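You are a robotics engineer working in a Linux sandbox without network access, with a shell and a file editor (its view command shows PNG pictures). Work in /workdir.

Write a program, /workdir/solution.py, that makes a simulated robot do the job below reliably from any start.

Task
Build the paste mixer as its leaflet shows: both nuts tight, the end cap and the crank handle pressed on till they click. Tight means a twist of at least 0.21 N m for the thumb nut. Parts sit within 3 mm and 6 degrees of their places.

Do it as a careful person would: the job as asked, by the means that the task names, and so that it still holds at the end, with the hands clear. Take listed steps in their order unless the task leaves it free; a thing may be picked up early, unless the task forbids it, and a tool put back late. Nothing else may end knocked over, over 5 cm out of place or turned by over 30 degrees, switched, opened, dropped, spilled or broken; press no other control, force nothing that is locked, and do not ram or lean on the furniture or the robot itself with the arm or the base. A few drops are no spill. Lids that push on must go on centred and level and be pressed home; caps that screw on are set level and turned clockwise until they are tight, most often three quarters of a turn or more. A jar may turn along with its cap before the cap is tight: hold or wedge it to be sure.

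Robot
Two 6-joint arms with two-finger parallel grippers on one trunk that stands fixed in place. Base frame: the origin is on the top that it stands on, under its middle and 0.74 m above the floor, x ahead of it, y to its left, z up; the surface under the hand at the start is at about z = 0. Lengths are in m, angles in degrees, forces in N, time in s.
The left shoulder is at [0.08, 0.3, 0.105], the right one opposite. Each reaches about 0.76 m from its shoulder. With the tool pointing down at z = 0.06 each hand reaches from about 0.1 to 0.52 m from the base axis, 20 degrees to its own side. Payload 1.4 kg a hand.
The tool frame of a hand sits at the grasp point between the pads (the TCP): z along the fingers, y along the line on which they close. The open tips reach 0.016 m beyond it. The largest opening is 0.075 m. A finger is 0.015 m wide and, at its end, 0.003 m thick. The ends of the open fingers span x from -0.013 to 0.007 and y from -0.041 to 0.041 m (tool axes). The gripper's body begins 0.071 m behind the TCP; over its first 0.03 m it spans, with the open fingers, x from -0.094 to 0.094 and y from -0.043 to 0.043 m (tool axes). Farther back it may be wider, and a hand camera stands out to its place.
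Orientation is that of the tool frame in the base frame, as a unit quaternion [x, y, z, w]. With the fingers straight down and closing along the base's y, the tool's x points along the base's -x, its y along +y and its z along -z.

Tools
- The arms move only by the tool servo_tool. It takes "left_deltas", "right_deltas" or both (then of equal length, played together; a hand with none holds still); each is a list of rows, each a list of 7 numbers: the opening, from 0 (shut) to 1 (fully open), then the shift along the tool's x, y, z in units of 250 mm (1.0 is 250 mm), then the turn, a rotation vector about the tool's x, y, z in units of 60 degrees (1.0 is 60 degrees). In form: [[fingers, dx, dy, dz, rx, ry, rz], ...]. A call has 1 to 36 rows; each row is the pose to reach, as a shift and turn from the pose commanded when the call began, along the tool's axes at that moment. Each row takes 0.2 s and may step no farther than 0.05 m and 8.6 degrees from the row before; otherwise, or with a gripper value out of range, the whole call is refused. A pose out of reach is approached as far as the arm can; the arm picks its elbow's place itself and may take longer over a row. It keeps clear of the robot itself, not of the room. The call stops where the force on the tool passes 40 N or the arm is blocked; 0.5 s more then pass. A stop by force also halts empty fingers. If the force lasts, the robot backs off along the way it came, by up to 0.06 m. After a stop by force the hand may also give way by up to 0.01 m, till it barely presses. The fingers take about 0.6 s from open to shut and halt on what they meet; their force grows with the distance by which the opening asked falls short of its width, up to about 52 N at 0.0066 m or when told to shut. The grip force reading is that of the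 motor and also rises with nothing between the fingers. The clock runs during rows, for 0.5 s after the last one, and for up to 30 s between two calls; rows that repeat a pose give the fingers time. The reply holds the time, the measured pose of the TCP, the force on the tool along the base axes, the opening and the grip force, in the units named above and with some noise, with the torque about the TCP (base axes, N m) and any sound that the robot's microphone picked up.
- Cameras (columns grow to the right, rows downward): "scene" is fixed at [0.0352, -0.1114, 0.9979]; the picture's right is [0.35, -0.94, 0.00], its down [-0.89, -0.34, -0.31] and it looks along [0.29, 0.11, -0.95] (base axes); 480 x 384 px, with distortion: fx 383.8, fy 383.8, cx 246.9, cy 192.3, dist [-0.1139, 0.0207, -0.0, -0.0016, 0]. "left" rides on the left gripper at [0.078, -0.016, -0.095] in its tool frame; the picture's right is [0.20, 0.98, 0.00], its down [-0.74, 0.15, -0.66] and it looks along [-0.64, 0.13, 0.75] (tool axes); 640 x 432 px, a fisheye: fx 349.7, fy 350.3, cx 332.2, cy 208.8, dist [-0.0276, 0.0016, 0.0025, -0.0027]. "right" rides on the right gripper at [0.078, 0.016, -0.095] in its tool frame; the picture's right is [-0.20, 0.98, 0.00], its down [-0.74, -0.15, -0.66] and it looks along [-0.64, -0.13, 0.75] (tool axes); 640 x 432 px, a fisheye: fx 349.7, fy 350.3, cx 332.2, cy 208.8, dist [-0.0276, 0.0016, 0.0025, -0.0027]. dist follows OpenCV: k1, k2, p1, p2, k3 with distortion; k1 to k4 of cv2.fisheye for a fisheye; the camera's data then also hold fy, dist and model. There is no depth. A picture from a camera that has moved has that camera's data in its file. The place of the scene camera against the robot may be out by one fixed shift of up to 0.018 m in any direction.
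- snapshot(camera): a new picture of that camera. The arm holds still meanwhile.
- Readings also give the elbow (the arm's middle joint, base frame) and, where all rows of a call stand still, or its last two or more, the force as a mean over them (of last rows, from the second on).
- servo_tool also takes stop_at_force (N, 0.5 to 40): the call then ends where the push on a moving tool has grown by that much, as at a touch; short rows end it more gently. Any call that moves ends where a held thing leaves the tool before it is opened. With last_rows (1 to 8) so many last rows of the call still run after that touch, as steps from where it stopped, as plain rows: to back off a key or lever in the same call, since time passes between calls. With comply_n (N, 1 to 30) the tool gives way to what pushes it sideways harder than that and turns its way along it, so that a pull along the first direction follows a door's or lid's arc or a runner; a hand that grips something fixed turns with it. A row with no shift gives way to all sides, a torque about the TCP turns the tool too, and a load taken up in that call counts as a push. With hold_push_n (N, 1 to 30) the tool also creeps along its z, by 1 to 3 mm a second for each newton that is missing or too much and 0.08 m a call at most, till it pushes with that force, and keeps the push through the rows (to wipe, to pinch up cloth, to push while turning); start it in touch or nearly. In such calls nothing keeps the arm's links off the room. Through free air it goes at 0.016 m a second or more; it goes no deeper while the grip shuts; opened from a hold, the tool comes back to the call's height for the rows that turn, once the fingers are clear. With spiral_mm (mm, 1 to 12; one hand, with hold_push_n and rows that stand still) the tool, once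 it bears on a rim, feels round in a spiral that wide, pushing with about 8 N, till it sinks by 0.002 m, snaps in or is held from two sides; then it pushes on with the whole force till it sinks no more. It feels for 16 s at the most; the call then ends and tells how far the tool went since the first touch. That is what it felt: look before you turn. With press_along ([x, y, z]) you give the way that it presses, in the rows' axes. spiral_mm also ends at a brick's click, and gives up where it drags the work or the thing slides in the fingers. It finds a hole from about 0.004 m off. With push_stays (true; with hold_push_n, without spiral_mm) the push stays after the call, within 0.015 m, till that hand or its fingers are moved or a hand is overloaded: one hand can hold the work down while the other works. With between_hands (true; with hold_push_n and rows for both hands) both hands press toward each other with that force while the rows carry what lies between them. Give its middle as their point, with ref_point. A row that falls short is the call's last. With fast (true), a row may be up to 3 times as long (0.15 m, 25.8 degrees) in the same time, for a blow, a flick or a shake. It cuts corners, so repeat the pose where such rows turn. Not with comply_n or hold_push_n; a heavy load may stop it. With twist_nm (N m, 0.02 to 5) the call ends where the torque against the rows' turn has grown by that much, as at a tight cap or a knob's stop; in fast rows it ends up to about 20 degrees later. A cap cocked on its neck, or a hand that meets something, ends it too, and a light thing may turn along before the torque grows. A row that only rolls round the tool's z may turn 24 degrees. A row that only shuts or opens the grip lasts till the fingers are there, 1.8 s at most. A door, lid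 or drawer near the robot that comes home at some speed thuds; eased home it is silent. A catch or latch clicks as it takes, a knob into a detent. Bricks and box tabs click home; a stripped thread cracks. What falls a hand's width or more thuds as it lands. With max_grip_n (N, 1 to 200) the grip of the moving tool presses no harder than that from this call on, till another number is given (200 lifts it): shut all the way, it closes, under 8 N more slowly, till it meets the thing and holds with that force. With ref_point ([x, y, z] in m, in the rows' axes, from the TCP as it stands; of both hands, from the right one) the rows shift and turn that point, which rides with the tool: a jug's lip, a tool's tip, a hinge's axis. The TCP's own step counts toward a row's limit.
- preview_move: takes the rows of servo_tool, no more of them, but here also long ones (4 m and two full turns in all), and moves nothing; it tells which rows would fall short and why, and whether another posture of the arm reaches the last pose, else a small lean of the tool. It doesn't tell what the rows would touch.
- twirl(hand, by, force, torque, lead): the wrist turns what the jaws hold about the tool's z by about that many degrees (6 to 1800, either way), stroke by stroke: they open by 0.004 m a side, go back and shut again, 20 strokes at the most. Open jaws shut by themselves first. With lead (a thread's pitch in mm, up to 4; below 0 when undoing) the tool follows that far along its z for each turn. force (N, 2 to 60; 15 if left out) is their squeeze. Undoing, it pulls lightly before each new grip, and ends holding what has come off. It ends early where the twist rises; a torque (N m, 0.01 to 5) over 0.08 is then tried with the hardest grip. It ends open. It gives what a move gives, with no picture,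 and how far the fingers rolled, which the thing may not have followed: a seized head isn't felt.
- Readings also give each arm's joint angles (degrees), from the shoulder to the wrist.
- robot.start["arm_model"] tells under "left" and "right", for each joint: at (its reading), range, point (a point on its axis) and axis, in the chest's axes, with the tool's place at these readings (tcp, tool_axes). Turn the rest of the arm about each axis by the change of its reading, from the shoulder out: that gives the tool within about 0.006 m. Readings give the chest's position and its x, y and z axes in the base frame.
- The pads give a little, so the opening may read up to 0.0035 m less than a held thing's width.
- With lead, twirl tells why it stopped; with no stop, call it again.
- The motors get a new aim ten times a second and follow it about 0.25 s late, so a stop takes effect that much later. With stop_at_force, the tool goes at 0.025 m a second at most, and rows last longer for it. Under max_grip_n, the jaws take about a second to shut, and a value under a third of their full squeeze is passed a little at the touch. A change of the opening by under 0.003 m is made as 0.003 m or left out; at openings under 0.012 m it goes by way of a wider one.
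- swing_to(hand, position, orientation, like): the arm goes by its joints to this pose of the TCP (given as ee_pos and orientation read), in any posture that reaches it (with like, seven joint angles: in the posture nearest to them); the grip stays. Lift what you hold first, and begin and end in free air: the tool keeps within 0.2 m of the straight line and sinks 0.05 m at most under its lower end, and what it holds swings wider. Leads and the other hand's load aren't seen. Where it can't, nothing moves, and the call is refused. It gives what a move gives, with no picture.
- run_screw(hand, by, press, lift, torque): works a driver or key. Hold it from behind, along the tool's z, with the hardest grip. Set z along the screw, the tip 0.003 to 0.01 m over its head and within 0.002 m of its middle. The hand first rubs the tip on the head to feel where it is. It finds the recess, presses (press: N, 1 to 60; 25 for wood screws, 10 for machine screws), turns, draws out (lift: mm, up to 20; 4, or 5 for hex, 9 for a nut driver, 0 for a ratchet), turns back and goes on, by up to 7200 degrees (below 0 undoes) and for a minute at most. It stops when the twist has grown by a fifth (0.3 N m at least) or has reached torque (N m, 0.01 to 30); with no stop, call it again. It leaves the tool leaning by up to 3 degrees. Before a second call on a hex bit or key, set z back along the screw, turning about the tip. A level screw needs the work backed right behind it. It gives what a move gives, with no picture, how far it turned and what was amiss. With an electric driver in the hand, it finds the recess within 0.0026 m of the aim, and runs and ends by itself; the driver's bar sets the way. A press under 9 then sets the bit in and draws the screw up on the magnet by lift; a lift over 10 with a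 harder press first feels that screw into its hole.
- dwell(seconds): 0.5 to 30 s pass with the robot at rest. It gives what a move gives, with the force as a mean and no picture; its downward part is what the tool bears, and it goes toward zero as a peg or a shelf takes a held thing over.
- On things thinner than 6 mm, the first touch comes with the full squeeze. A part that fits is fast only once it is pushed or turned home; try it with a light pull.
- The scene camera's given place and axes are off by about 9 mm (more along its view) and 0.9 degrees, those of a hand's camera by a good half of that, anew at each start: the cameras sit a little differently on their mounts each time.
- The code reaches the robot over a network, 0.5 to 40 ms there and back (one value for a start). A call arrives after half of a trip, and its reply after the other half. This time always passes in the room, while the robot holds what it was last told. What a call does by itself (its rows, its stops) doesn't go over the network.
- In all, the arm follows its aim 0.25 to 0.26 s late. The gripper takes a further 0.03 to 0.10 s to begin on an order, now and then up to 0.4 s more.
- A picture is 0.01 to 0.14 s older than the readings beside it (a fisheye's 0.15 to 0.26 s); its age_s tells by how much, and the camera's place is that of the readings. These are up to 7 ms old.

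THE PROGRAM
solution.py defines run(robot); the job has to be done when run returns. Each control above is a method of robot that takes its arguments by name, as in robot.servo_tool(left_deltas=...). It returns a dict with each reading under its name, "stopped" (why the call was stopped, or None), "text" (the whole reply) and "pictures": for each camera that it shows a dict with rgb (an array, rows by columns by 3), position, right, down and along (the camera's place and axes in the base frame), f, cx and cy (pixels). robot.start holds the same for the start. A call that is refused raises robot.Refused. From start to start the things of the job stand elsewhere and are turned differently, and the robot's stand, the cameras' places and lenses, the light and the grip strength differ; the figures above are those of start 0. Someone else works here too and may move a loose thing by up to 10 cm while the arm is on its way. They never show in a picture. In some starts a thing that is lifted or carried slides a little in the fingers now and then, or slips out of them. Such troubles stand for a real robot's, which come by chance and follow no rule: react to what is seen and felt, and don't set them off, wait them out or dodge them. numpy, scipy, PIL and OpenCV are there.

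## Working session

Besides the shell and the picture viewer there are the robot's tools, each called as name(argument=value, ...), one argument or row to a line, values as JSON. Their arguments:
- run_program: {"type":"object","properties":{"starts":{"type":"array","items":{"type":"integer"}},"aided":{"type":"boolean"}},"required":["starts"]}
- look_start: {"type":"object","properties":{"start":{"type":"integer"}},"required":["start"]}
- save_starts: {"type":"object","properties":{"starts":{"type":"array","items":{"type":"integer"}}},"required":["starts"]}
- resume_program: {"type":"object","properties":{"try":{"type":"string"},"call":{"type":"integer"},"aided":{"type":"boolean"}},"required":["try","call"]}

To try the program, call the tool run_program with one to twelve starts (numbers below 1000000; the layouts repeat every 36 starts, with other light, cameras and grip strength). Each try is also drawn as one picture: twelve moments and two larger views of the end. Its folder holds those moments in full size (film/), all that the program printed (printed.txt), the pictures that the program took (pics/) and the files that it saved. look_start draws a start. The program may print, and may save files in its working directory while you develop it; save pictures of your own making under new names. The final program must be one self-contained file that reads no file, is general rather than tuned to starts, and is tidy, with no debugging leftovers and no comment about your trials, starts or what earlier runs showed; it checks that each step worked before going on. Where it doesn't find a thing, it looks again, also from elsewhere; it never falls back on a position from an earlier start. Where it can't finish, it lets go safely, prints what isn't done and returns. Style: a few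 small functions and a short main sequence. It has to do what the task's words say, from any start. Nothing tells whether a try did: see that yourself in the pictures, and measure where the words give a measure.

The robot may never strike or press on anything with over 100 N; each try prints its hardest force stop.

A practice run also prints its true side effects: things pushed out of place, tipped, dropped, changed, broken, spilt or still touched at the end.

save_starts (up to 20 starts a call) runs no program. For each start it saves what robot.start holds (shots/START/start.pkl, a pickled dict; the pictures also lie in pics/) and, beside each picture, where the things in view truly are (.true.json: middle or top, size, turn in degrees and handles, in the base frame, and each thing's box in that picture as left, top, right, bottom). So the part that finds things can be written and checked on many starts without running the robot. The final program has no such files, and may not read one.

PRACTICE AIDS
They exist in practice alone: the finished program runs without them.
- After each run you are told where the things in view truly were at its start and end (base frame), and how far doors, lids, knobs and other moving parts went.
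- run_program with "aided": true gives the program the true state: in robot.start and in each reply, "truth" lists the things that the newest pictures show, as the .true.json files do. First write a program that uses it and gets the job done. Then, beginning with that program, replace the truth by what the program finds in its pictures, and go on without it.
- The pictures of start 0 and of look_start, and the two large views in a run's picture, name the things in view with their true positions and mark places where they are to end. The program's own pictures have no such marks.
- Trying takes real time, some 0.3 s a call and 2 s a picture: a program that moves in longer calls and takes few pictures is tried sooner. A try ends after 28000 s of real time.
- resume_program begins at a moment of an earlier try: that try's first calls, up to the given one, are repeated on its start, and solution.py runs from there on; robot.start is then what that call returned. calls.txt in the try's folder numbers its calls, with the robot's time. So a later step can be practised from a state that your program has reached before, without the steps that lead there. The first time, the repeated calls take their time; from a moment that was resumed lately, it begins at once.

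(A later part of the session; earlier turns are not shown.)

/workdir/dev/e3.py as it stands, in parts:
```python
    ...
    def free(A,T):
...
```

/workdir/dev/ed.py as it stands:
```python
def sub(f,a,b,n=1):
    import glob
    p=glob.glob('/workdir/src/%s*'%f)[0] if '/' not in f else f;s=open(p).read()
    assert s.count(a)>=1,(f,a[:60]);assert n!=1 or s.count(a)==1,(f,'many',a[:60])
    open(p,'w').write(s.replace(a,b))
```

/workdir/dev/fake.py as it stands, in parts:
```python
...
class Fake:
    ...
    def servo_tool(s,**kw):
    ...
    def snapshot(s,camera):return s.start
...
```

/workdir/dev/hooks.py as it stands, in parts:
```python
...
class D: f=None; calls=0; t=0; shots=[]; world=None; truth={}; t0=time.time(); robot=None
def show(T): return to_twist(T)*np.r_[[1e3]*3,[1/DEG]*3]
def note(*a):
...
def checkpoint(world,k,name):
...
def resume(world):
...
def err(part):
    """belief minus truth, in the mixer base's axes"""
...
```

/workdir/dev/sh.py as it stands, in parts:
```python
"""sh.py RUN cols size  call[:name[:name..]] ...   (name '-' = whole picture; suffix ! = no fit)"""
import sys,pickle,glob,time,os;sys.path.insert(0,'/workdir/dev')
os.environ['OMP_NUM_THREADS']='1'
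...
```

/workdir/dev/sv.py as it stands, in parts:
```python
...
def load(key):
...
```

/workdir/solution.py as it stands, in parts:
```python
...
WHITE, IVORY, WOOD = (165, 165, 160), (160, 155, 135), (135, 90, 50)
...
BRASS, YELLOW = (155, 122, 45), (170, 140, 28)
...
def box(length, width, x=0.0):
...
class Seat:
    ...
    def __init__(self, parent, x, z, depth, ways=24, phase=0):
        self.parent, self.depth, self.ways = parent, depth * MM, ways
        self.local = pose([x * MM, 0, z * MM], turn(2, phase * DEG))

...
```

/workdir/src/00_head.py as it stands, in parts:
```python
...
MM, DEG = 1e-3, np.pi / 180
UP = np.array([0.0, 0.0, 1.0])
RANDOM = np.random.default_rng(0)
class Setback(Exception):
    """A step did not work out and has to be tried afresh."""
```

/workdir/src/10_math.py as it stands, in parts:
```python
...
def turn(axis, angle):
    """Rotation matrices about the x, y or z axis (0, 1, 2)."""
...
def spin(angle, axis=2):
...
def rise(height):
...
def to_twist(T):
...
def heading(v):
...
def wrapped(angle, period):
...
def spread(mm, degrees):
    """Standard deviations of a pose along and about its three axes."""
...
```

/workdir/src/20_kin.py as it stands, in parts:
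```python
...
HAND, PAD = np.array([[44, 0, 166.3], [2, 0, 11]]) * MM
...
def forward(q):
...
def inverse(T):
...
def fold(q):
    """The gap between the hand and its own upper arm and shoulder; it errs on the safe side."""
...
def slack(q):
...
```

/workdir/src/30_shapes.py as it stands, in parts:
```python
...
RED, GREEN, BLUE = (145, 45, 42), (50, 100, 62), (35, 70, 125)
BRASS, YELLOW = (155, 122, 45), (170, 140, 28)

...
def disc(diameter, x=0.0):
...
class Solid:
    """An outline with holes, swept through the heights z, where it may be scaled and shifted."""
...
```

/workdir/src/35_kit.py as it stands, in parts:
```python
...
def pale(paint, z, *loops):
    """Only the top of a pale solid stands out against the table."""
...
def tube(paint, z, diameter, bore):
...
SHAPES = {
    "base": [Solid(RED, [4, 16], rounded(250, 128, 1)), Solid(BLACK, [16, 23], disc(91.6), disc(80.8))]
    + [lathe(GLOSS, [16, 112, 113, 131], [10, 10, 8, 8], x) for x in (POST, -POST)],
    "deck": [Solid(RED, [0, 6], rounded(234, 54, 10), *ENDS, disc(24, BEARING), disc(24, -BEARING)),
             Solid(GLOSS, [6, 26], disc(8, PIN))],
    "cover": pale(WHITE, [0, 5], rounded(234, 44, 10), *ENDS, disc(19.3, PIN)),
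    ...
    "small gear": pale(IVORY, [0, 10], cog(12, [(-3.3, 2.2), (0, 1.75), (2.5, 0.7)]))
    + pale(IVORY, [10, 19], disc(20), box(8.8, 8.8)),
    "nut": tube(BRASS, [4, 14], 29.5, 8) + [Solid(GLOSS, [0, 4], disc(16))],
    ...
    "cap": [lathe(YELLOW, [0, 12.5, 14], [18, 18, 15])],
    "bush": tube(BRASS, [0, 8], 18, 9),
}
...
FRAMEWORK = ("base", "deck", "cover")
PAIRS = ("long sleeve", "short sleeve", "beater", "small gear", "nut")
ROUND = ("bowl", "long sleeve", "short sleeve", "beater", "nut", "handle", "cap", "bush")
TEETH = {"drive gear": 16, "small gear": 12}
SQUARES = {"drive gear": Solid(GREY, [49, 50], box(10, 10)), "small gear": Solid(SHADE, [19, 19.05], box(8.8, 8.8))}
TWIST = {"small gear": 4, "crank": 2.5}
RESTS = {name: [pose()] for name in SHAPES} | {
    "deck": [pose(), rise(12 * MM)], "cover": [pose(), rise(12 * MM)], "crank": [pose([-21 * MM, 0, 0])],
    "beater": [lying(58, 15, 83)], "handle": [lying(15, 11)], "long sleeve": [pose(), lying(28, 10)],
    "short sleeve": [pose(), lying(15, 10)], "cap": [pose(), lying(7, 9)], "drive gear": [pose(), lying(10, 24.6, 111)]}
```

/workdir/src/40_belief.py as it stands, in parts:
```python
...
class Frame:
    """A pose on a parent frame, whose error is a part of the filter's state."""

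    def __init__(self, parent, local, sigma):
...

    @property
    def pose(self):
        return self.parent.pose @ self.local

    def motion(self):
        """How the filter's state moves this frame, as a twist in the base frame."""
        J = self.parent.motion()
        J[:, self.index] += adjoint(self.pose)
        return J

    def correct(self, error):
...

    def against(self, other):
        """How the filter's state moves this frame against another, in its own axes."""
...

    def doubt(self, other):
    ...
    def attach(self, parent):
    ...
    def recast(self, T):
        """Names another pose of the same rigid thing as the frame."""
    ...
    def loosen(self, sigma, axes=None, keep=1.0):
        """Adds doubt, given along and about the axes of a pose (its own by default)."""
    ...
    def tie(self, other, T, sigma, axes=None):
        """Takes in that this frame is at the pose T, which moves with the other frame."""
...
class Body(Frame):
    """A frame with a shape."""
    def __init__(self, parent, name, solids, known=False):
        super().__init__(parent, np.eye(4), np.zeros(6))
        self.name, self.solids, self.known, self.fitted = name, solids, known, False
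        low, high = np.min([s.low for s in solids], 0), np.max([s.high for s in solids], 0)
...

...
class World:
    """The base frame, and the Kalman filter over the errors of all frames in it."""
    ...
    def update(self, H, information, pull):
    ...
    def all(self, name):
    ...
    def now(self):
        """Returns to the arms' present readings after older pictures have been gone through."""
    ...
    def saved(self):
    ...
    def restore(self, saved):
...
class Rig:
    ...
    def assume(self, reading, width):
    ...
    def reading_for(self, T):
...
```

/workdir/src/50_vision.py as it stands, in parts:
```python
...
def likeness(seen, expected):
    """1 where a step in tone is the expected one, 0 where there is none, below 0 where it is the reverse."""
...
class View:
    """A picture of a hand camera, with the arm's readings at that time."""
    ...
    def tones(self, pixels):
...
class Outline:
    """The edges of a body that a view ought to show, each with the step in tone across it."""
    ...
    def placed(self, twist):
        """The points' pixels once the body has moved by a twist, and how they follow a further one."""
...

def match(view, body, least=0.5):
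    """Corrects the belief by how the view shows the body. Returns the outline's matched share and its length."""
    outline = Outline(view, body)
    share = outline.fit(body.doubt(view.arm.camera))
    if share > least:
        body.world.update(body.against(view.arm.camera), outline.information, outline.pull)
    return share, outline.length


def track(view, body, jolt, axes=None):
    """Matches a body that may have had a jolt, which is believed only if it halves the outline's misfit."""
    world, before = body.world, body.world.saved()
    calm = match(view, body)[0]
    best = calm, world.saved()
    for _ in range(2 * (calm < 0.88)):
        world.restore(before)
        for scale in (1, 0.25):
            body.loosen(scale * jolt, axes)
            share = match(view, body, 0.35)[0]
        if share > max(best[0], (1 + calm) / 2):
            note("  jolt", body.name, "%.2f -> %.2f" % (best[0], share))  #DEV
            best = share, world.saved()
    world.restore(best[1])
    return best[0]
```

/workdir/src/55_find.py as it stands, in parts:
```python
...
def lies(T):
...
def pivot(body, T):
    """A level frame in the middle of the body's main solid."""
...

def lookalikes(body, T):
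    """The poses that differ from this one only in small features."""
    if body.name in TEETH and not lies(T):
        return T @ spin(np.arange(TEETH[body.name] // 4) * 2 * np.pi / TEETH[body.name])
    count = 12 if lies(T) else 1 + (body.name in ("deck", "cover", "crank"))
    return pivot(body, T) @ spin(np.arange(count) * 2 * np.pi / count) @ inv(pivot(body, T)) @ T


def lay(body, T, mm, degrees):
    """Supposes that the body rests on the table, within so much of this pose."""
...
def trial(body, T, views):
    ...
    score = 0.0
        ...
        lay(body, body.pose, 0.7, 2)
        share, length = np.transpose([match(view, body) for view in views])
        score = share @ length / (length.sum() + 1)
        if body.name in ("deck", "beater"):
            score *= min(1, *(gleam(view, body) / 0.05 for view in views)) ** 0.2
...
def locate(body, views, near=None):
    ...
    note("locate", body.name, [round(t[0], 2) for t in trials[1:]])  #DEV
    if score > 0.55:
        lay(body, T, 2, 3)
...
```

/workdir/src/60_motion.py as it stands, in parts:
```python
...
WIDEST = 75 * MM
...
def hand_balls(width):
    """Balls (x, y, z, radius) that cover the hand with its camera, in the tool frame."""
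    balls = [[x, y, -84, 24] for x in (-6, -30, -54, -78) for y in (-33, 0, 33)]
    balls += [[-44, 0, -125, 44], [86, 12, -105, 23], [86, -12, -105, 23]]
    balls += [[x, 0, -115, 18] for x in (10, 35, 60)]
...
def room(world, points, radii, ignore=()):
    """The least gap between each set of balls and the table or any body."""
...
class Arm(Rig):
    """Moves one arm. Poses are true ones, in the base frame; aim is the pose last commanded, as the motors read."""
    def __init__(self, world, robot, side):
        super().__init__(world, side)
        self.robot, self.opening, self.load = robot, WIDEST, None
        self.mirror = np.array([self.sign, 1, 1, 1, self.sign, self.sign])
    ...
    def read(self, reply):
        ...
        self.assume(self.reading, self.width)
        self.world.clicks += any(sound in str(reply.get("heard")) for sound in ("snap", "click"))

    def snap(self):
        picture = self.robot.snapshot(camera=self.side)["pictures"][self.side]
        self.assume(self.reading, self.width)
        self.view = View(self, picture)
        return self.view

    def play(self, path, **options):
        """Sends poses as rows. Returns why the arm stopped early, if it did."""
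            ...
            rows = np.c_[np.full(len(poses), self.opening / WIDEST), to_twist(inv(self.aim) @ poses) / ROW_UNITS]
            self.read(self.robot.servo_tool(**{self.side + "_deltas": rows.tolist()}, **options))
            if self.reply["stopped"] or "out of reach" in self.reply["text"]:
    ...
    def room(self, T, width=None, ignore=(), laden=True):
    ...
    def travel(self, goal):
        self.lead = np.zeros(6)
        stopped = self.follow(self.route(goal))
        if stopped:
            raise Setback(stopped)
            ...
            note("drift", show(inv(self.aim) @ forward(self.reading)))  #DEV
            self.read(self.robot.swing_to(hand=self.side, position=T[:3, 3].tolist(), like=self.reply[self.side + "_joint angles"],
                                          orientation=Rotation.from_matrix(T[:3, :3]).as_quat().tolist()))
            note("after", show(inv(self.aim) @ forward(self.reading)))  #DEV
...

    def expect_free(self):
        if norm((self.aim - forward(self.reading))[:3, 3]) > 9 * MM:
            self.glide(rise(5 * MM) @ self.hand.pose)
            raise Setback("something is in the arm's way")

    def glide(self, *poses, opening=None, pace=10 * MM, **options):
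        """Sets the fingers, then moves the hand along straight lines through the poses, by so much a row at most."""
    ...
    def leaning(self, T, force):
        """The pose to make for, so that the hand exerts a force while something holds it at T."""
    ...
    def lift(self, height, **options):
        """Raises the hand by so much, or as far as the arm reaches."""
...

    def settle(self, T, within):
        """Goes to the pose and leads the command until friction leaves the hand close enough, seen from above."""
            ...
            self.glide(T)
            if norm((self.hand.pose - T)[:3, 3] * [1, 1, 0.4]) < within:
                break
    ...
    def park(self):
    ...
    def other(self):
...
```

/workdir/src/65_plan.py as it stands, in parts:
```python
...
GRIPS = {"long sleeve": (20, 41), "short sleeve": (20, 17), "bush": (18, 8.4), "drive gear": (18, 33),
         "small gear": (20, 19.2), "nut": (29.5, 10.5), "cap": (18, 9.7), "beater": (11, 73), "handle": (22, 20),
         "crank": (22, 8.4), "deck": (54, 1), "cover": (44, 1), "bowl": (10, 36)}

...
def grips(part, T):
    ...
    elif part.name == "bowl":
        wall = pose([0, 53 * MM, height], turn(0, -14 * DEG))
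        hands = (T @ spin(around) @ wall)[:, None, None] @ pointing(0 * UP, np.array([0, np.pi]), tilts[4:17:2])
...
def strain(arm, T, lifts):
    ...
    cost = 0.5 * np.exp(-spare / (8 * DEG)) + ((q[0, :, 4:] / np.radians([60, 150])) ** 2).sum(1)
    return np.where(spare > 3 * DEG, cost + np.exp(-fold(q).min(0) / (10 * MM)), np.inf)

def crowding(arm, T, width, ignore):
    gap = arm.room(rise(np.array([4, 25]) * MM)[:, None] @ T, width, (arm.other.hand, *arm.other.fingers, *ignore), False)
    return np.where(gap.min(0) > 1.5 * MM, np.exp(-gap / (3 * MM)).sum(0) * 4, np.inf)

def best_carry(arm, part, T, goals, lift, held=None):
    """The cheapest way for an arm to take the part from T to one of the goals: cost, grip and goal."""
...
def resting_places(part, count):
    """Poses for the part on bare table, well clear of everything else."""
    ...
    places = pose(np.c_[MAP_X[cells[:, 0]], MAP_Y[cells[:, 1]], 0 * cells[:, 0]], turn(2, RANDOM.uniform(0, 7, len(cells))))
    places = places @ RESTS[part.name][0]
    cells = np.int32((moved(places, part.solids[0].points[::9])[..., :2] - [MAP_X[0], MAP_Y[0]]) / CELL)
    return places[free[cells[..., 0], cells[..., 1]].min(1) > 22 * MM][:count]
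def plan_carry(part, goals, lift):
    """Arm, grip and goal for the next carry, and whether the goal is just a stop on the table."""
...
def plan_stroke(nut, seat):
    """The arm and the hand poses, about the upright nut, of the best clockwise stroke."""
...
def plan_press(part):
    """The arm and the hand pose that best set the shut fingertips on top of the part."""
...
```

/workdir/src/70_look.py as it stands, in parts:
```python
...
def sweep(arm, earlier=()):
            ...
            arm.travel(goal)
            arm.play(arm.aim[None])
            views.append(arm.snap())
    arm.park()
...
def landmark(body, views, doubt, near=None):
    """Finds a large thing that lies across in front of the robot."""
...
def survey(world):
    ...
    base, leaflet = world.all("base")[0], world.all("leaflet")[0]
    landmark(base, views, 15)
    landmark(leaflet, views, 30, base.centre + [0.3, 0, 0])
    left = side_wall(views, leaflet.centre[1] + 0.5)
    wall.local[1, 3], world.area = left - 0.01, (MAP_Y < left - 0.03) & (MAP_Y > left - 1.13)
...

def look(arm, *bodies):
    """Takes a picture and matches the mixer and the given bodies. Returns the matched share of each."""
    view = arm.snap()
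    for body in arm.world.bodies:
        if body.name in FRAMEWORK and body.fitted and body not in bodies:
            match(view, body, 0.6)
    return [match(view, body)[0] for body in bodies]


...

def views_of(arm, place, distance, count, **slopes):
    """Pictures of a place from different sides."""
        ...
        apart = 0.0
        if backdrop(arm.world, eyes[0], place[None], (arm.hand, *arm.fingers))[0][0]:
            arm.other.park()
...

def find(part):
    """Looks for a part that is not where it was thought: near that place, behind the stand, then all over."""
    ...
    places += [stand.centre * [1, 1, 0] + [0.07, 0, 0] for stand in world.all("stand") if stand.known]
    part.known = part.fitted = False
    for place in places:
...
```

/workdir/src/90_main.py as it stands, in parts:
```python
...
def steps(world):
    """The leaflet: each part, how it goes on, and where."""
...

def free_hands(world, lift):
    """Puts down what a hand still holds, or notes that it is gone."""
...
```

View /workdir/view/m.png

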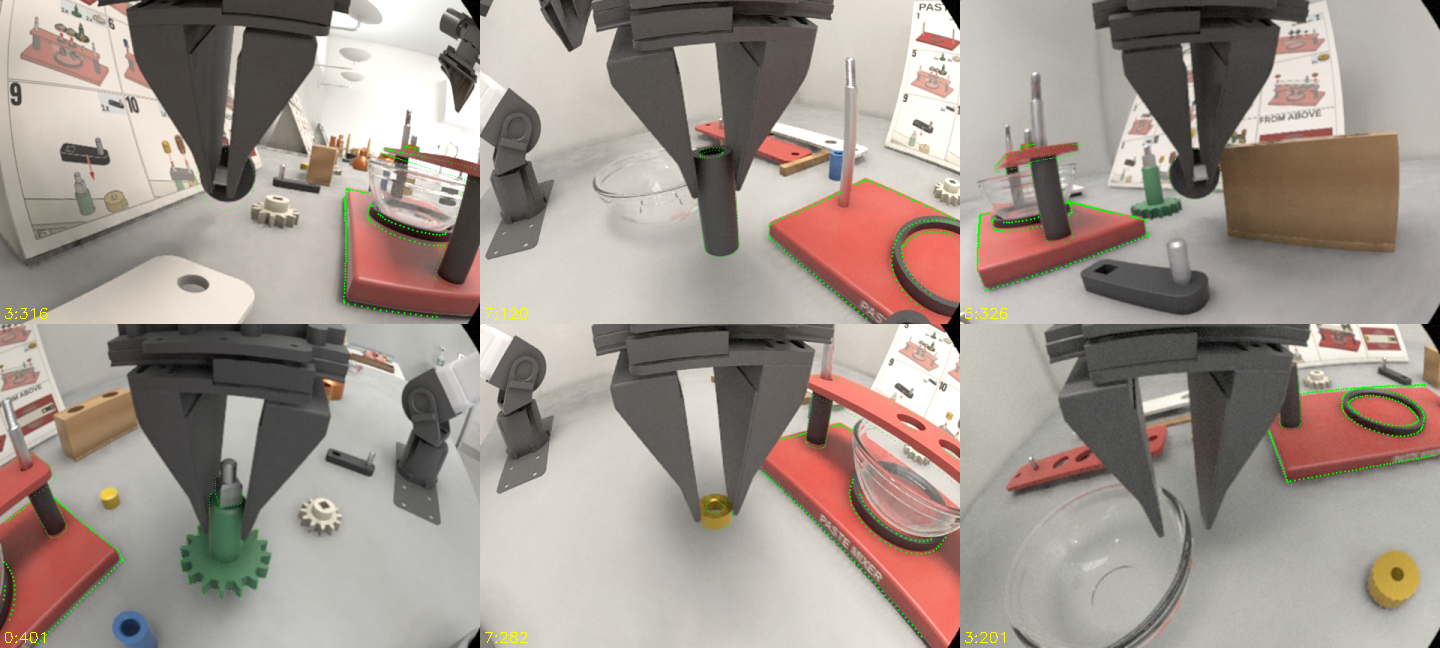

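```bash
cd /workdir && cat > /tmp/e.py <<'E'
import sys;sys.path.insert(0,'/workdir/dev')
from ed import sub
# ---- shapes
sub('30_','BRASS, YELLOW = (155, 122, 45), (170, 140, 28)','BRASS, BRONZE, YELLOW = (155, 122, 45), (112, 66, 22), (170, 140, 28)')
sub('35_','''"bush": tube(BRASS, [0, 8], 18, 9),''','''"bush": [Solid(BRASS, [7.9, 8], disc(18), disc(9)), Solid(BRONZE, [0, 7.9], disc(18))],''')
sub('35_','pale(IVORY, [10, 19], disc(20), box(8.8, 8.8))','pale(IVORY, [10, 19], disc(19.7), box(8.8, 8.8))')
sub('35_','TWIST = {"small gear": 4, "crank": 2.5}','FAINT = {"small gear": 0.75, "bowl": 0.75, "bush": 0.8}')
# ---- vision
s=open('/workdir/src/50_vision.py').read()
s=s[:s.index('def match(')]+'''def match(view, body, least=0.5):
    """Corrects the belief by how the view shows the body. Returns the outline's matched share and its length."""
    outline = Outline(view, body)
    share = outline.fit(body.doubt(view.arm.camera)) / FAINT.get(body.name, 1)
    if share > least:
        trust = 0.02 if body.name == "bowl" else 1
        body.world.update(body.against(view.arm.camera), trust * outline.information, trust * outline.pull)
    return share, outline.length


def pooled(matches):
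    """The matched share of several outlines together."""
    share, length = np.reshape(matches, (-1, 2)).T
    return share @ length / (length.sum() + 1)


def track(view, bodies, jolt, axes=None, enough=0.88):
    """Matches bodies of which the first may have had a jolt; that is believed only if it halves the misfit."""
    world = view.arm.world
    before = world.saved()
    calm = pooled([match(view, body) for body in bodies])
    best = calm, world.saved()
    for _ in range(2 * (calm < enough)):
        world.restore(before)
        for scale in (1, 0.25):
            bodies[0].loosen(scale * jolt, axes)
            share = pooled([match(view, body, 0.35) for body in bodies])
        if min(share, 1) > max(best[0], (1 + calm) / 2):
            note("  jolt", bodies[0].name, "%.2f -> %.2f" % (best[0], share))  #DEV
            best = share, world.saved()
    world.restore(best[1])
    return best[0]
'''
open('/workdir/src/50_vision.py','w').write(s)
sub('55_','''        share, length = np.transpose([match(view, body) for view in views])
        score = share @ length / (length.sum() + 1)
''','''        score = pooled([match(view, body) for view in views])
''')
sub('55_','if score > 0.55:','if score > 0.6:')
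# ---- motion
sub('60_','''    balls = [[x, y, -84, 24] for x in (-6, -30, -54, -78) for y in (-33, 0, 33)]
''','''    balls = [[x, y, -84 - x / 14, 24 - x / 42] for x in (-6, -32, -58, -84) for y in (-33, 0, 33)]
''')
sub('60_','self.robot, self.opening, self.load = robot, WIDEST, None','self.robot, self.opening, self.load, self.blocked = robot, WIDEST, None, []')
sub('60_','''        self.world.clicks += any(sound in str(reply.get("heard")) for sound in ("snap", "click"))

    def snap(self):
        picture = self.robot.snapshot(camera=self.side)["pictures"][self.side]
        self.assume(self.reading, self.width)
        self.view = View(self, picture)
        return self.view
''','''
    def ask(self, control, **arguments):
        try:
            reply = control(**arguments)
        except self.robot.Refused as refusal:
            raise Setback(str(refusal))
        self.world.clicks += any(sound in str(reply.get("heard")) for sound in ("snap", "click"))
        return reply

    def snap(self):
        """Pictures are a little older than the readings, so the arm comes to rest first."""
        self.read(self.ask(self.robot.dwell, seconds=0.5))
        self.view = View(self, self.ask(self.robot.snapshot, camera=self.side)["pictures"][self.side])
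        return self.view
''')
sub('60_','self.read(self.robot.servo_tool(**{self.side + "_deltas": rows.tolist()}, **options))','self.read(self.ask(self.robot.servo_tool, **{self.side + "_deltas": rows.tolist()}, **options))')
sub('60_','''        self.lead = np.zeros(6)
        stopped = self.follow''','''        self.lead = np.zeros(6)
        self.get_clear()
        stopped = self.follow''')
sub('60_','''            self.read(self.robot.swing_to(hand=self.side, position=T[:3, 3].tolist(), like=self.reply[self.side + "_joint angles"],
                                          orientation=Rotation.from_matrix(T[:3, :3]).as_quat().tolist()))''','''            self.read(self.ask(self.robot.swing_to, hand=self.side, like=self.reply[self.side + "_joint angles"],
                               position=T[:3, 3].tolist(), orientation=Rotation.from_matrix(T[:3, :3]).as_quat().tolist()))''')
sub('60_','''    def expect_free(self):
        if norm((self.aim - forward(self.reading))[:3, 3]) > 9 * MM:
            self.glide(rise(5 * MM) @ self.hand.pose)
''','''    def expect_free(self):
        if self.lag > 9 * MM:
            self.lead = np.zeros(6)
            self.blocked.append(self.hand.pose)
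            self.glide(rise(5 * MM) @ self.hand.pose)
''')
sub('60_','''    def settle(self, T, within):''','''    def get_clear(self):
        """Raises the hand, and what it holds, off the posts and out from between things."""
        heights = np.arange(0, 131, 10) * MM
        gaps = np.minimum(self.room(rise(heights) @ self.hand.pose), 12 * MM)
        passable = np.cumprod(gaps > min(gaps[0], 3 * MM) - 3 * MM)
        height = heights[np.where(passable, gaps - 0.01 * heights, -np.inf).argmax()]
        if height:
            self.lift(height)

    def settle(self, T, within):''')
sub('60_','''[1, 1, 0.4]) < within:''','''[1, 1, 0.4]) < within or self.lag > 6.5 * MM:''')
sub('60_','''    @property
    def pads(self):''','''    @property
    def lag(self):
        return norm((self.aim - forward(self.reading))[:3, 3])

    @property
    def empty(self):
        return self.width < 1.8 * MM

    @property
    def pads(self):''')
# ---- planning
sub('65_','"bowl": (10, 36)','"bowl": (17, 36)')
sub('65_','turn(0, -14 * DEG)','turn(0, -17 * DEG)')
sub('65_','''    return np.where(spare > 3 * DEG, cost + np.exp(-fold(q).min(0) / (10 * MM)), np.inf)''','''    return np.where(spare > DEG, cost + 8 * (spare < 4 * DEG) + np.exp(-fold(q).min(0) / (10 * MM)), np.inf)''')
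sub('65_','''    gap = arm.room(rise(np.array([4, 25]) * MM)[:, None] @ T, width, (arm.other.hand, *arm.other.fingers, *ignore), False)
    return np.where(gap.min(0) > 1.5 * MM, np.exp(-gap / (3 * MM)).sum(0) * 4, np.inf)''','''    """How close the hand comes to other things on its way down to each pose."""
    gap = arm.room(rise(np.array([3, 18, 38]) * MM)[:, None] @ T, width, (arm.other.hand, *arm.other.fingers, *ignore), False)
    cost = 3 * np.exp(-gap / (3.5 * MM)).sum(0) + 8 * (gap.min(0) < 2.5 * MM)
    for blocked in arm.blocked if len(T) else []:
        cost += 8 * np.exp(-np.sum((to_twist(inv(blocked) @ T) / spread(25, 25)) ** 2, 1))
    return np.where(gap.min(0) > 0, cost, np.inf)''')
sub('65_','''    places = places @ RESTS[part.name][0]
''','''    rests = np.array([rest for k, rest in enumerate(RESTS[part.name]) if k == 0 or lies(rest) and lies(part.pose)])
    places = places @ rests[RANDOM.integers(len(rests), size=len(places))]
''')
sub('65_','''        stops = pose(stop[:3, 3] * [1, 1, 0]) @ spin(np.arange(8) * np.pi / 4) if stop[2, 2] > 0.9 and part.name in ROUND \\
            else stop[None]
''','''        stops = stop @ spin(np.arange(8 if part.name in ROUND and not lies(stop) else 1) * np.pi / 4)
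''')
sub('70_','''            arm.play(arm.aim[None])
''','',0)
sub('70_','''def look(arm, *bodies):
    """Takes a picture and matches the mixer and the given bodies. Returns the matched share of each."""
    view = arm.snap()
    for body in arm.world.bodies:
        if body.name in FRAMEWORK and body.fitted and body not in bodies:
            match(view, body, 0.6)
    return [match(view, body)[0] for body in bodies]
''','''def look(arm):
    """Takes a picture and matches the mixer, which may have been nudged. Returns the matched share."""
    mixer = [body for body in arm.world.bodies if body.name in FRAMEWORK and body.fitted]
    return track(arm.snap(), mixer, spread([3, 3, 0], [0, 0, 1.5]), enough=0.5)
''')
sub('70_','''def find(part):''','''def find_mixer(arm):
    base = arm.world.all("base")[0]
    views = views_of(arm, base.centre * [1, 1, 0], 0.36, 4, flattest=45)
    try:
        landmark(base, views, 15, base.centre)
    finally:
        arm.world.now()


def find(part):''')
E
python3 /tmp/e.py
cat > src/80_skills.py <<'E'
# ---------------------------------------------------------------- handling

TIGHT = 0.33
TWISTS = {"small gear": [0, -5, 5, -12, 12, -21, 21, -31, 31, -41, 41], "crank": [0, -3, 3, -7, 7, -14, 14, -22, 22]}


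class Seat:
    """Where a part belongs on another one (mm), how far it slides down to there, and how many turns of it fit."""

    def __init__(self, parent, x, z, depth, ways=24, phase=0):
        self.parent, self.depth, self.ways = parent, depth * MM, ways
        self.local, self.clicks = pose([x * MM, 0, z * MM], turn(2, phase * DEG)), parent.world.clicks

    @property
    def pose(self):
        return self.parent.pose @ self.local

    @property
    def clicked(self):
        return self.parent.world.clicks > self.clicks

    def turns(self):
        return self.pose @ spin(np.arange(self.ways) * 2 * np.pi / self.ways)

    def offset(self, part):
        return (inv(self.pose) @ part.pose)[:3, 3]

    def hand(self, part, height, twist=0.0):
        """The hand's pose that holds the part so high above the seat."""
        return self.pose @ rise(height) @ spin(twist) @ inv(part.local)


def sight_square(view, gear):
    """Tells by the square of a gear which of its teeth is which."""
    def score(T):
        gear.local = inv(gear.parent.pose) @ T
        outline = Outline(view, gear, [SQUARES[gear.name]])
        if not outline.length:
            return 0.0
        at, apart = outline.placed(np.zeros(6))[0], 2 * outline.across
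        return likeness(view.tones([at - apart]) - view.tones([at + apart]), outline.steps).mean()
    before, options = gear.local, toothwise(gear, gear.pose)
    scores = [score(T) for T in options]
    gear.local = before
    note("  square", ["%.2f" % s for s in scores], err(gear))  #DEV
    gear.recast(options[np.argmax(scores)])


def approach(arm, part, held):
    """Brings the open fingers round the part, looking at it on the way down."""
    arm.other.park()
    arm.opening = (GRIPS[part.name][0] + 11) * MM
    arm.travel(arm.reading_for(rise(40 * MM) @ part.pose @ held))
    for height, doubt, least in ((35 * MM, 3, 0.4), (12 * MM, 1, 0.2)):
        arm.glide(rise(height) @ part.pose @ held)
        arm.expect_free()
        look(arm)
        part.loosen(spread([doubt, doubt, 0], [0, 0, doubt * (part.name not in ROUND or lies(part.pose))]), pose(part.centre))
        share = match(arm.view, part, 0.4)[0]
        note("  seen %.2f" % share)  #DEV
        if share < least and not (part.name == "bowl" and part.sought):
            arm.lift(40 * MM - height)
            find(part)
            raise Setback("the %s was not where it had been seen" % part.name)
    arm.settle(rise(2 * MM) @ part.pose @ held, 1.0 * MM)
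    arm.glide(part.pose @ held)
    arm.expect_free()
    look(arm)
    match(arm.view, part)


def pick(arm, part, held):
    """Grips the part, which the pads draw to their middle, and lifts it."""
    approach(arm, part, held)
    grip = part.pose @ held
    if part.name in TEETH:
        sight_square(arm.view, part)
    expected = inv(grip) @ part.pose
    part.attach(arm.hand)
    arm.load, part.fitted = part, False
    arm.glide(opening=0, max_grip_n=200)
    note("gripped", part.name, "width %.1f" % (arm.width / MM), "off", show(expected @ inv(part.local))[:3], err(part))  #DEV
    part.loosen(spread([1, 3, 1], [2, 2, 2]), arm.pads)
    part.tie(arm.hand, arm.hand.pose @ expected, spread([99, 0.5, 99], [3, 99, 9]), arm.pads)
    if part.name == "bowl":
        part.local = expected
    arm.lift(40 * MM)
    check_load(arm)


def check_load(arm):
    """Checks that the part is still in the fingers and looks how. Returns how well the mixer matched."""
    part = arm.load
    before = part.local  #DEV
    mixer = look(arm)
    if arm.empty:
        raise Setback("the %s is not in the fingers" % part.name)
    if part.name == "beater":
        edgewise = arm.width > 8.4 * MM
        part.recast(part.pose @ spin(wrapped(heading(part.local[1]) + edgewise * np.pi / 4, np.pi / 2)))
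    part.loosen(spread(0.2, 0.4), arm.pads)
    share = 1 if part.name == "bowl" else track(arm.view, [part], spread([3, 0.3, 3], [1, 8, 1]), arm.pads)
    note("  held %.2f" % share, show(pose(-PAD) @ part.local @ inv(before) @ pose(PAD)), "w %.1f mixer %.2f" % (arm.width / MM, mixer), err(part))  #DEV
    if share < 0.3 or arm.width > (GRIPS[part.name][0] + 3) * MM:
        raise Setback("the %s sits badly in the fingers" % part.name)
    return mixer


def line_up(arm, part, seat):
    """Brings the held part just above the mouth of its seat."""
    goal = best_carry(arm, part, None, seat.turns(), seat.depth, inv(part.local))[2]
    if goal is None:
        raise Setback("the %s cannot reach its place in this grip" % part.name)
    seat.local = inv(seat.parent.pose) @ goal
    arm.travel(arm.reading_for(seat.hand(part, seat.depth + 10 * MM)))
    for height, within in ((6 * MM, 1.2 * MM), (3 * MM, 0.6 * MM)):
        arm.glide(seat.hand(part, seat.depth + height))
        if check_load(arm) < 0.25 and Outline(arm.view, arm.world.all("base")[0]).length > 150:
            find_mixer(arm)
            raise Setback("the mixer was not where it had been seen")
        if seat.parent.name not in FRAMEWORK:
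            seat.parent.loosen(spread([0.3, 0.3, 0], 0.3))
            share = track(arm.view, [seat.parent], spread([1.5, 1.5, 0.3], [2, 2, 4 * (seat.parent.name not in ROUND)]))
            note("  parent %.2f" % share, show(seat.parent.local), err(seat.parent))  #DEV
        arm.settle(seat.hand(part, seat.depth + height), within)


def sink(arm, part, seat, twist):
    """Lowers the held part till it bears on something, and returns its height above the seat."""
    while True:
        goal = max(seat.offset(part)[2] - 8 * MM, -6 * MM)
        arm.glide(seat.hand(part, goal, twist), pace=3.5 * MM)
        height = seat.offset(part)[2]
        if height - goal > 5.5 * MM or height < 0 or arm.empty:
            note("  sunk", seat.offset(part) / MM, "twist %.0f" % (twist / DEG), arm.reply[arm.side + "_force"], err(part))  #DEV
            return height


def rub(arm, part, seat, twist):
    """Slides the held part to and fro on what it bears on, from corner to corner, till it drops."""
    height = seat.offset(part)[2]
    T = seat.hand(part, height - MM, twist)
    for angle, force in zip(np.radians([45, 233, 37, 135, 323, 127, 280, 80, 190, 0]), np.linspace(1.5, 2.5, 10)):
        arm.glide(arm.leaning(T, seat.pose[:3, :3] @ turn(2, angle) @ [force, 0, -2]), pace=4 * MM)
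        note("   rub", show(inv(seat.pose) @ part.pose))  #DEV
        if seat.offset(part)[2] < height - 2 * MM:
            return True
    return False


def ease_down(arm, part, seat, floor):
    """Lowers the held part onto its seat; where it catches, it is rubbed about, then lifted and tried afresh."""
    for tries, twist in enumerate(np.radians(TWISTS.get(part.name, [0, 0, 0, 0]))):
        if tries:
            above = seat.offset(part)[2] + 3.5 * MM
            T = seat.hand(part, above, twist)
            if slack(arm.reading_for(T)) < 0 or arm.room(T, laden=False) < -MM:
                continue
            arm.lead = np.zeros(6)
            arm.lift(4 * MM)
            part.loosen(spread([1, 0.2, 1], [1, 3, 1]), arm.pads)
            check_load(arm)
            arm.settle(seat.hand(part, above, twist), 0.8 * MM)
        while sink(arm, part, seat, twist) > floor + min(2.5 + 0.5 * tries, 4) * MM and not arm.empty:
            if not rub(arm, part, seat, twist):
                break
        else:
            return
    raise Setback("the %s does not go down" % part.name)


def let_go(arm):
    part = arm.load
    arm.lead = np.zeros(6)
    arm.glide(arm.hand.pose)
    part.attach(arm.world)
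    arm.load = None
    arm.lift(35 * MM, opening=(GRIPS[part.name][0] + 7) * MM)


def set_down(arm, T):
    """Puts the held part on the table."""
    part = arm.load
    arm.travel(arm.reading_for(rise(30 * MM) @ T @ inv(part.local)))
    for height in range(12, -7, -3):
        arm.glide(rise(height * MM) @ T @ inv(part.local))
        if (part.pose - T)[2, 3] > (height + 4) * MM:
            break
    let_go(arm)
    lay(part, T, 3, 5)
    match(arm.snap(), part)


def insert(part, seat, floor=0.0):
    """Takes the part to its seat, by way of the table if need be. Returns the arm, which still holds it."""
    for _ in range(4):
        arm, held, goal, stop = plan_carry(part, seat.turns(), seat.depth)
        pick(arm, part, held)
        if not stop:
            line_up(arm, part, seat)
            ease_down(arm, part, seat, floor)
            return arm
        set_down(arm, goal)
    raise Setback("the %s cannot be brought to its place" % part.name)


def confirm(arm, part, seat, floor=0.0):
    """Looks whether the part sits on its seat, or so high above it at most."""
    part.attach(seat.parent)
    if floor == 0 and seat.offset(part)[2] > 4 * MM:
        part.local = rise(-seat.offset(part)[2]) @ part.local
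    part.loosen(spread(0.5, 0.5))
    jolt = spread([1.5, 1.5, 3], [2, 2, 4 * (part.name not in ROUND)])
    look(arm)
    share = track(arm.view, [part], jolt)
    if share < 0.45:
        share = np.mean([track(view, [part], jolt) for view in views_of(arm, pivot(part, part.pose)[:3, 3], 0.24, 3, [part])] or 0)
        arm.world.now()
    note("FITTED", part.name, "%.2f" % share, show(inv(seat.pose) @ part.pose), err(part))  #DEV
    if share < 0.35 and not part.fitted:
        find(part)
        raise Setback("the %s has not stayed in its place" % part.name)
    if norm(seat.offset(part)) > floor + 8 * MM:
        raise Setback("the %s is not quite home" % part.name)
    if floor == 0:
        part.loosen(spread([0, 0, 0.5], [0.5, 0.5, 0]))
        part.tie(seat.parent, seat.pose, spread([0.6, 0.6, 0.2], [0.3, 0.3, 99]))
    part.fitted = True


def fit(part, seat, floor=0.0):
    arm = insert(part, seat, floor)
    let_go(arm)
    confirm(arm, part, seat, floor)


def fit_bowl(bowl, seat):
    """Feels for the ring on opposite sides of the bowl and leaves the bowl midway."""
    arm = insert(bowl, seat)
    T = rise(1.5 * MM) @ arm.hand.pose
    for way in np.eye(3)[[0, 1, 0, 1]]:
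        reached = []
        for side in (1, -1):
            arm.glide(arm.leaning(pose(side * 5 * MM * way) @ T, side * way), pace=5 * MM)
            reached.append((arm.hand.pose - T)[:3, 3] @ way)
            note("   ring", (arm.hand.pose - T)[:3, 3] / MM, err(bowl), seat.offset(bowl) / MM)  #DEV
        T = pose(np.mean(reached) * way) @ T
    arm.settle(T, 0.5 * MM)
    arm.glide(rise(-2.5 * MM) @ T)
    let_go(arm)
    bowl.local = seat.pose
    confirm(arm, bowl, seat)


def fit_crank(crank, seat):
    """Leaves the crank over the post, which bears it when the handle is pressed on."""
    arm = insert(crank, seat)
    angle = heading((inv(crank.pose) @ crank.world.all("base")[0].pose)[:3, 0])
    arm.glide(rise(MM) @ crank.pose @ spin(angle) @ inv(crank.local))
    seat.parent.local = seat.parent.local @ spin(heading((inv(seat.pose) @ crank.pose)[:3, 0]))
    let_go(arm)
    confirm(arm, crank, seat)


def spin_down(arm, nut, seat, held):
    """Spins the nut down in a grip that slips once it bears. Returns the twist that reads while it runs free."""
    drags = []
    for count in range(170 // (len(held) - 1)):
        stroke = seat.pose @ rise(np.clip(seat.offset(nut)[2], 0, 8 * MM)) @ held
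        if count % 4 == 0:
            arm.settle(stroke[0], 1.5 * MM)
            look(arm)
            nut.loosen(spread([0.2, 0.2, 2], 0))
            match(arm.view, nut)
        arm.glide(*stroke[1:], opening=0, max_grip_n=30, fast=True)
        drags.append(arm.reply[arm.side + "_moment"][2])
        arm.glide(*stroke[-2::-1], opening=44 * MM, fast=True)
        if drags[-1] > np.median(drags) + 0.15 and seat.offset(nut)[2] < 4.5 * MM:
            break
    note("  drags", drags, seat.offset(nut) / MM, err(nut))  #DEV
    return min(np.percentile(drags, 30), 0.12)


def tighten(arm, seat, held, free):
    """Turns the nut on slowly in a firm grip. Tells whether its twist has become enough."""
    for _ in range(12):
        arm.glide(seat.pose @ held, opening=44 * MM)
        twists = [free]
        for angle in np.radians(np.arange(4, 41, 4)):
            arm.glide(seat.pose @ spin(-angle) @ held, opening=0, max_grip_n=200)
            twists.append(arm.reply[arm.side + "_moment"][2])
            note("  tighten %.2f" % twists[-1], (inverse(arm.aim) - arm.reading)[3:] / DEG, [t["yaw"] for t in D.truth if t["name"] == "thumb nut"])  #DEV
            if np.mean(twists[-2:]) - free > TIGHT:
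                return True
    return False


def screw_on(nut, seat):
    if not nut.fitted:
        fit(nut, seat, 9 * MM)
    arm, held = plan_stroke(nut, seat)
    arm.other.park()
    arm.opening = 44 * MM
    arm.travel(arm.reading_for(seat.pose @ rise(35 * MM) @ held[0]))
    tight = tighten(arm, seat, held[len(held) // 2 - 1], spin_down(arm, nut, seat, held))
    arm.glide(arm.hand.pose, rise(35 * MM) @ arm.hand.pose, opening=44 * MM)
    if not tight:
        raise Setback("the nut does not get tight")
    confirm(arm, nut, seat)


def bear_down(arm, seat):
    """Presses straight down, harder and harder, till something clicks or the hand slips."""
    T = arm.hand.pose
    for force in range(3, 40, 3):
        sunk = np.clip((arm.hand.pose - T)[2, 3], -10 * MM, 0)
        stopped = arm.glide(arm.leaning(rise(sunk) @ T, -force * UP), pace=4 * MM)
        shift = (arm.hand.pose - T)[:3, 3]
        note("  press", force, shift / MM, arm.reply[arm.side + "_force"], [(t["centre"][2], t["yaw"], t["tilt"]) for t in D.truth if t["name"] in ("crank arm", "crank handle", "end cap")])  #DEV
        if stopped or seat.clicked or norm(shift * [2, 2, 1]) > 20 * MM:
            break
    arm.glide(arm.hand.pose)


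def press_on(part, seat):
    """Starts the part on its pin, then presses it home with the shut fingers."""
    if not part.fitted:
        fit(part, seat, 3 * MM)
    if not seat.clicked:
        arm, T = plan_press(part)
        arm.other.park()
        arm.travel(arm.reading_for(rise(20 * MM) @ T))
        arm.glide(rise(8 * MM) @ T, opening=0)
        arm.settle(rise(4 * MM) @ T, 0.8 * MM)
        arm.glide(T)
        bear_down(arm, seat)
        arm.glide(rise(20 * MM) @ T)
        arm.glide(opening=30 * MM)
        part.fitted = seat.clicked
        confirm(arm, part, seat, 3 * MM)
        if not seat.clicked:
            arm.blocked.append(T)
            raise Setback("the %s has not clicked" % part.name)
E
python3 - <<'E'
import sys;sys.path.insert(0,'/workdir/dev')
from ed import sub
sub('55_','''        return T @ spin(np.arange(TEETH[body.name] // 4) * 2 * np.pi / TEETH[body.name])
''','''        return toothwise(body, T)
''')
sub('55_','''def lookalikes(''','''def toothwise(gear, T):
    """The pose turned on tooth by tooth, through a quarter of a turn."""
    return T @ spin(np.arange(TEETH[gear.name] // 4) * 2 * np.pi / TEETH[gear.name])


def lookalikes(''')
sub('70_','def views_of(arm, place, distance, count, **slopes):','def views_of(arm, place, distance, count, ignore=(), **slopes):')
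sub('70_','(arm.hand, *arm.fingers))[0][0]:','(arm.hand, *arm.fingers, *ignore))[0][0]:')
sub('70_','0.36, 4, flattest=45)','0.36, 4, arm.world.bodies, flattest=45)')
sub('70_','part.known = part.fitted = False','part.known, part.fitted, part.sought = False, False, True')
sub('40_','self.name, self.solids, self.known, self.fitted = name, solids, known, False','self.name, self.solids, self.known, self.fitted, self.sought = name, solids, known, False, False')
s=open('/workdir/src/90_main.py').read()
s=s[:s.index('def free_hands')]+'''def free_hands(world):
    """Puts down what a hand still holds, or looks for it if it has fallen."""
    for arm in world.arms:
        part = arm.load
        if part and arm.empty:
            arm.load = None
            part.attach(world)
            find(part)
        elif part:
            stop = best_carry(arm, part, None, resting_places(part, 150), 30 * MM, inv(part.local))[2]
            if stop is None:
                raise Setback("there is nowhere to put the " + part.name)
            set_down(arm, stop)


def persist(action, *arguments, tries=6):
    """Does something, afresh after each setback. Tells whether it got done."""
    for _ in range(tries):
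        try:
            action(*arguments)
            return True
        except Setback as trouble:
            print("Setback:", trouble)
            note("SETBACK", trouble)  #DEV
    return False


def install(world, name, skill, seat):
    """One step of the leaflet, with the nearest loose part of its kind unless one is on the seat already."""
    free_hands(world)
    if not (seat.part and seat.part.fitted):
        loose = [body for body in world.all(name) if not body.fitted]
        seat.part = min(loose, key=lambda body: (not body.known, norm(body.centre - seat.pose[:3, 3])))
    if not seat.part.known:
        find(seat.part)
    skill(seat.part, seat)


def withdraw(world):
    free_hands(world)
    for arm in world.arms:
        arm.park()


def assemble(world):
    """Returns what is left undone, if anything."""
    first = resume(world)  #DEV
    if first < 0 and not persist(survey, world, tries=1):
        return "everything"
    for k, (name, skill, seat) in enumerate(steps(world)):
        if k < first: continue  #DEV
        checkpoint(world, k, name)  #DEV
        if not persist(install, world, name, skill, seat):
            return "the %s and all that follows it" % name
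    return None


def run(robot):
    world = World()
    for side in ("left", "right"):
        Arm(world, robot, side)
    for name, solids in SHAPES.items():
        for _ in range(1 + (name in PAIRS)):
            Body(world, name, solids)
    undone = assemble(world)
    persist(withdraw, world)
    print("Not done: %s." % undone if undone else "The paste mixer is built.")
'''
open('/workdir/src/90_main.py','w').write(s)
sub('80_','self.parent, self.depth, self.ways = parent, depth * MM, ways','self.parent, self.depth, self.ways, self.part = parent, depth * MM, ways, None')
sub('70_','''    landmark(base, views, 15)
''','''    landmark(base, views, 15)
    base.fitted = True
''')
E
grep -h "drags" runs/023_start*/out.txt | cut -c1-250; python3 - <<'E'
import pickle
P=pickle.load(open('/workdir/runs/023_start0/plays.pkl','rb'));print(P[-20][-1])
E
```

```text
[747] drags [0.07, 0.08, 0.08, 0.04, 0.08, 0.08, 0.08, 0.08, 0.07, 0.09, 0.05, 0.12, 0.3] [-0.3 -0.2 0.8] | err [ -51.8 -173.3 113.8] tilt 1/0
[826] drags [0.08, 0.06, 0.05, 0.05, 0.06, 0.06, 0.09, 0.09, 0.11, 0.0, 0.08, 0.08, 0.07, 0.1, 0.07, 0.3] [0.3 0.2 2.1] | err [-0.2 1.6 2.1] tilt 1/0
[1478] drags [0.07, 0.04, 0.08, 0.09, 0.1, 0.09, 0.11, 0.09, 0.14, 0.06, 0.07, 0.11, 0.08, 0.04, 0.13, 0.05, 0.03, 0.17, 0.06, -0.01, 0.25] [-0.3 0. 1.1] | err [ 0.4 -1.1 1.1] tilt 1/0
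[1570] drags [0.02, 0.08, 0.05, 0.09, 0.14, 0.06, 0.08, 0.09, 0.1, 0.04, 0.03, 0.08, 0.12, 0.08, 0.09, 0.2, 0.19, -0.05, 0.29] [-0.2 -0.2 1.1] | err [1.2 0.8 1.1] tilt 1/0
[799] drags [0.06, 0.05, 0.05, 0.07, 0.08, 0.09, 0.09, 0.12, 0.08, 0.07, 0.04, 0.05, 0.11, 0.09, 0.08, 0.31] [0.3 0.1 2.3] | err [-0.1 0.2 2.3] tilt 1/0
[881] drags [0.04, 0.11, 0.06, 0.11, 0.09, 0.12, 0.06, 0.1, 0.06, 0.07, 0.05, 0.06, 0.06, 0.09, 0.11, 0.08, 0.08, 0.14, 0.33] [-0.8 -0.6 1.9] | err [209. 0.3 1.9] tilt 1/0
[1726] drags [0.09, 0.06, 0.08, 0.1, 0.09, 0.11, 0.03, 0.09, 0.06, 0.06, 0.1, 0.07, 0.1, 0.08, 0.07, 0.24] [-0.8 -0.8 3. ] | err [-175.6 132.9 116. ] tilt 1/0
[632] drags [0.1, 0.09, 0.05, 0.05, 0.06, 0.08, 0.05, 0.07, 0.07, 0.06, 0.14, 0.27] [ 0.2 -0.3 3.1] | err [0.5 0.2 3.1] tilt 1/0
[714] drags [0.06, 0.09, 0.09, 0.08, 0.08, 0.06, 0.1, 0.1, 0.05, 0.06, 0.1, 0.06, 0.09, 0.09, 0.01, 0.07, -0.05, 0.11, 0.25] [-0.4 -0.3 1.9] | err [ 0.4 -0.4 1.9] tilt 1/0
t: 1216.8
left_ee_pos: [0.1721, 0.3546, 0.2036]
left_orientation: [-0.21, 0.955, 0.046, 0.204]
left_force: [-0.6, -0.1, 1.4]
left_moment: [-0.01, -0.03, 0.01]
left_grip_width: 0.0299
left_grip_force: 0.0
left_joint angles: [-26.1, -39.5, 0.0, 111.6, 83.8, 89.6, -1.2]
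left_elbow: [-0.0729, 0.235, 0.3091]
right_ee_pos: [0.3393, 0.0196, 0.2058]
right_orientation: [-0.309, 0.789, 0.249, 0.469]
right_force: [-1.2, -0.5, -1.1]
right_moment: [0.03, -0.05, 0.05]
right_grip_width: 0.029
right_grip_force: 0.2
right_joint angles: [47.7, -9.7, 0.0, 117.0, 8.5, 88.6, 5.9]
right_elbow: [0.0441, -0.3181, 0.365]
right joints allow a turn about the tool's z of: [110.0, -120.0]
chest position: [0.0, 0.0001, 0.1048]
chest axes: [[1.0, 0.0, 0.0], [0.0, 1.0, 0.0], [0.0, 0.0, 1.0]]
```

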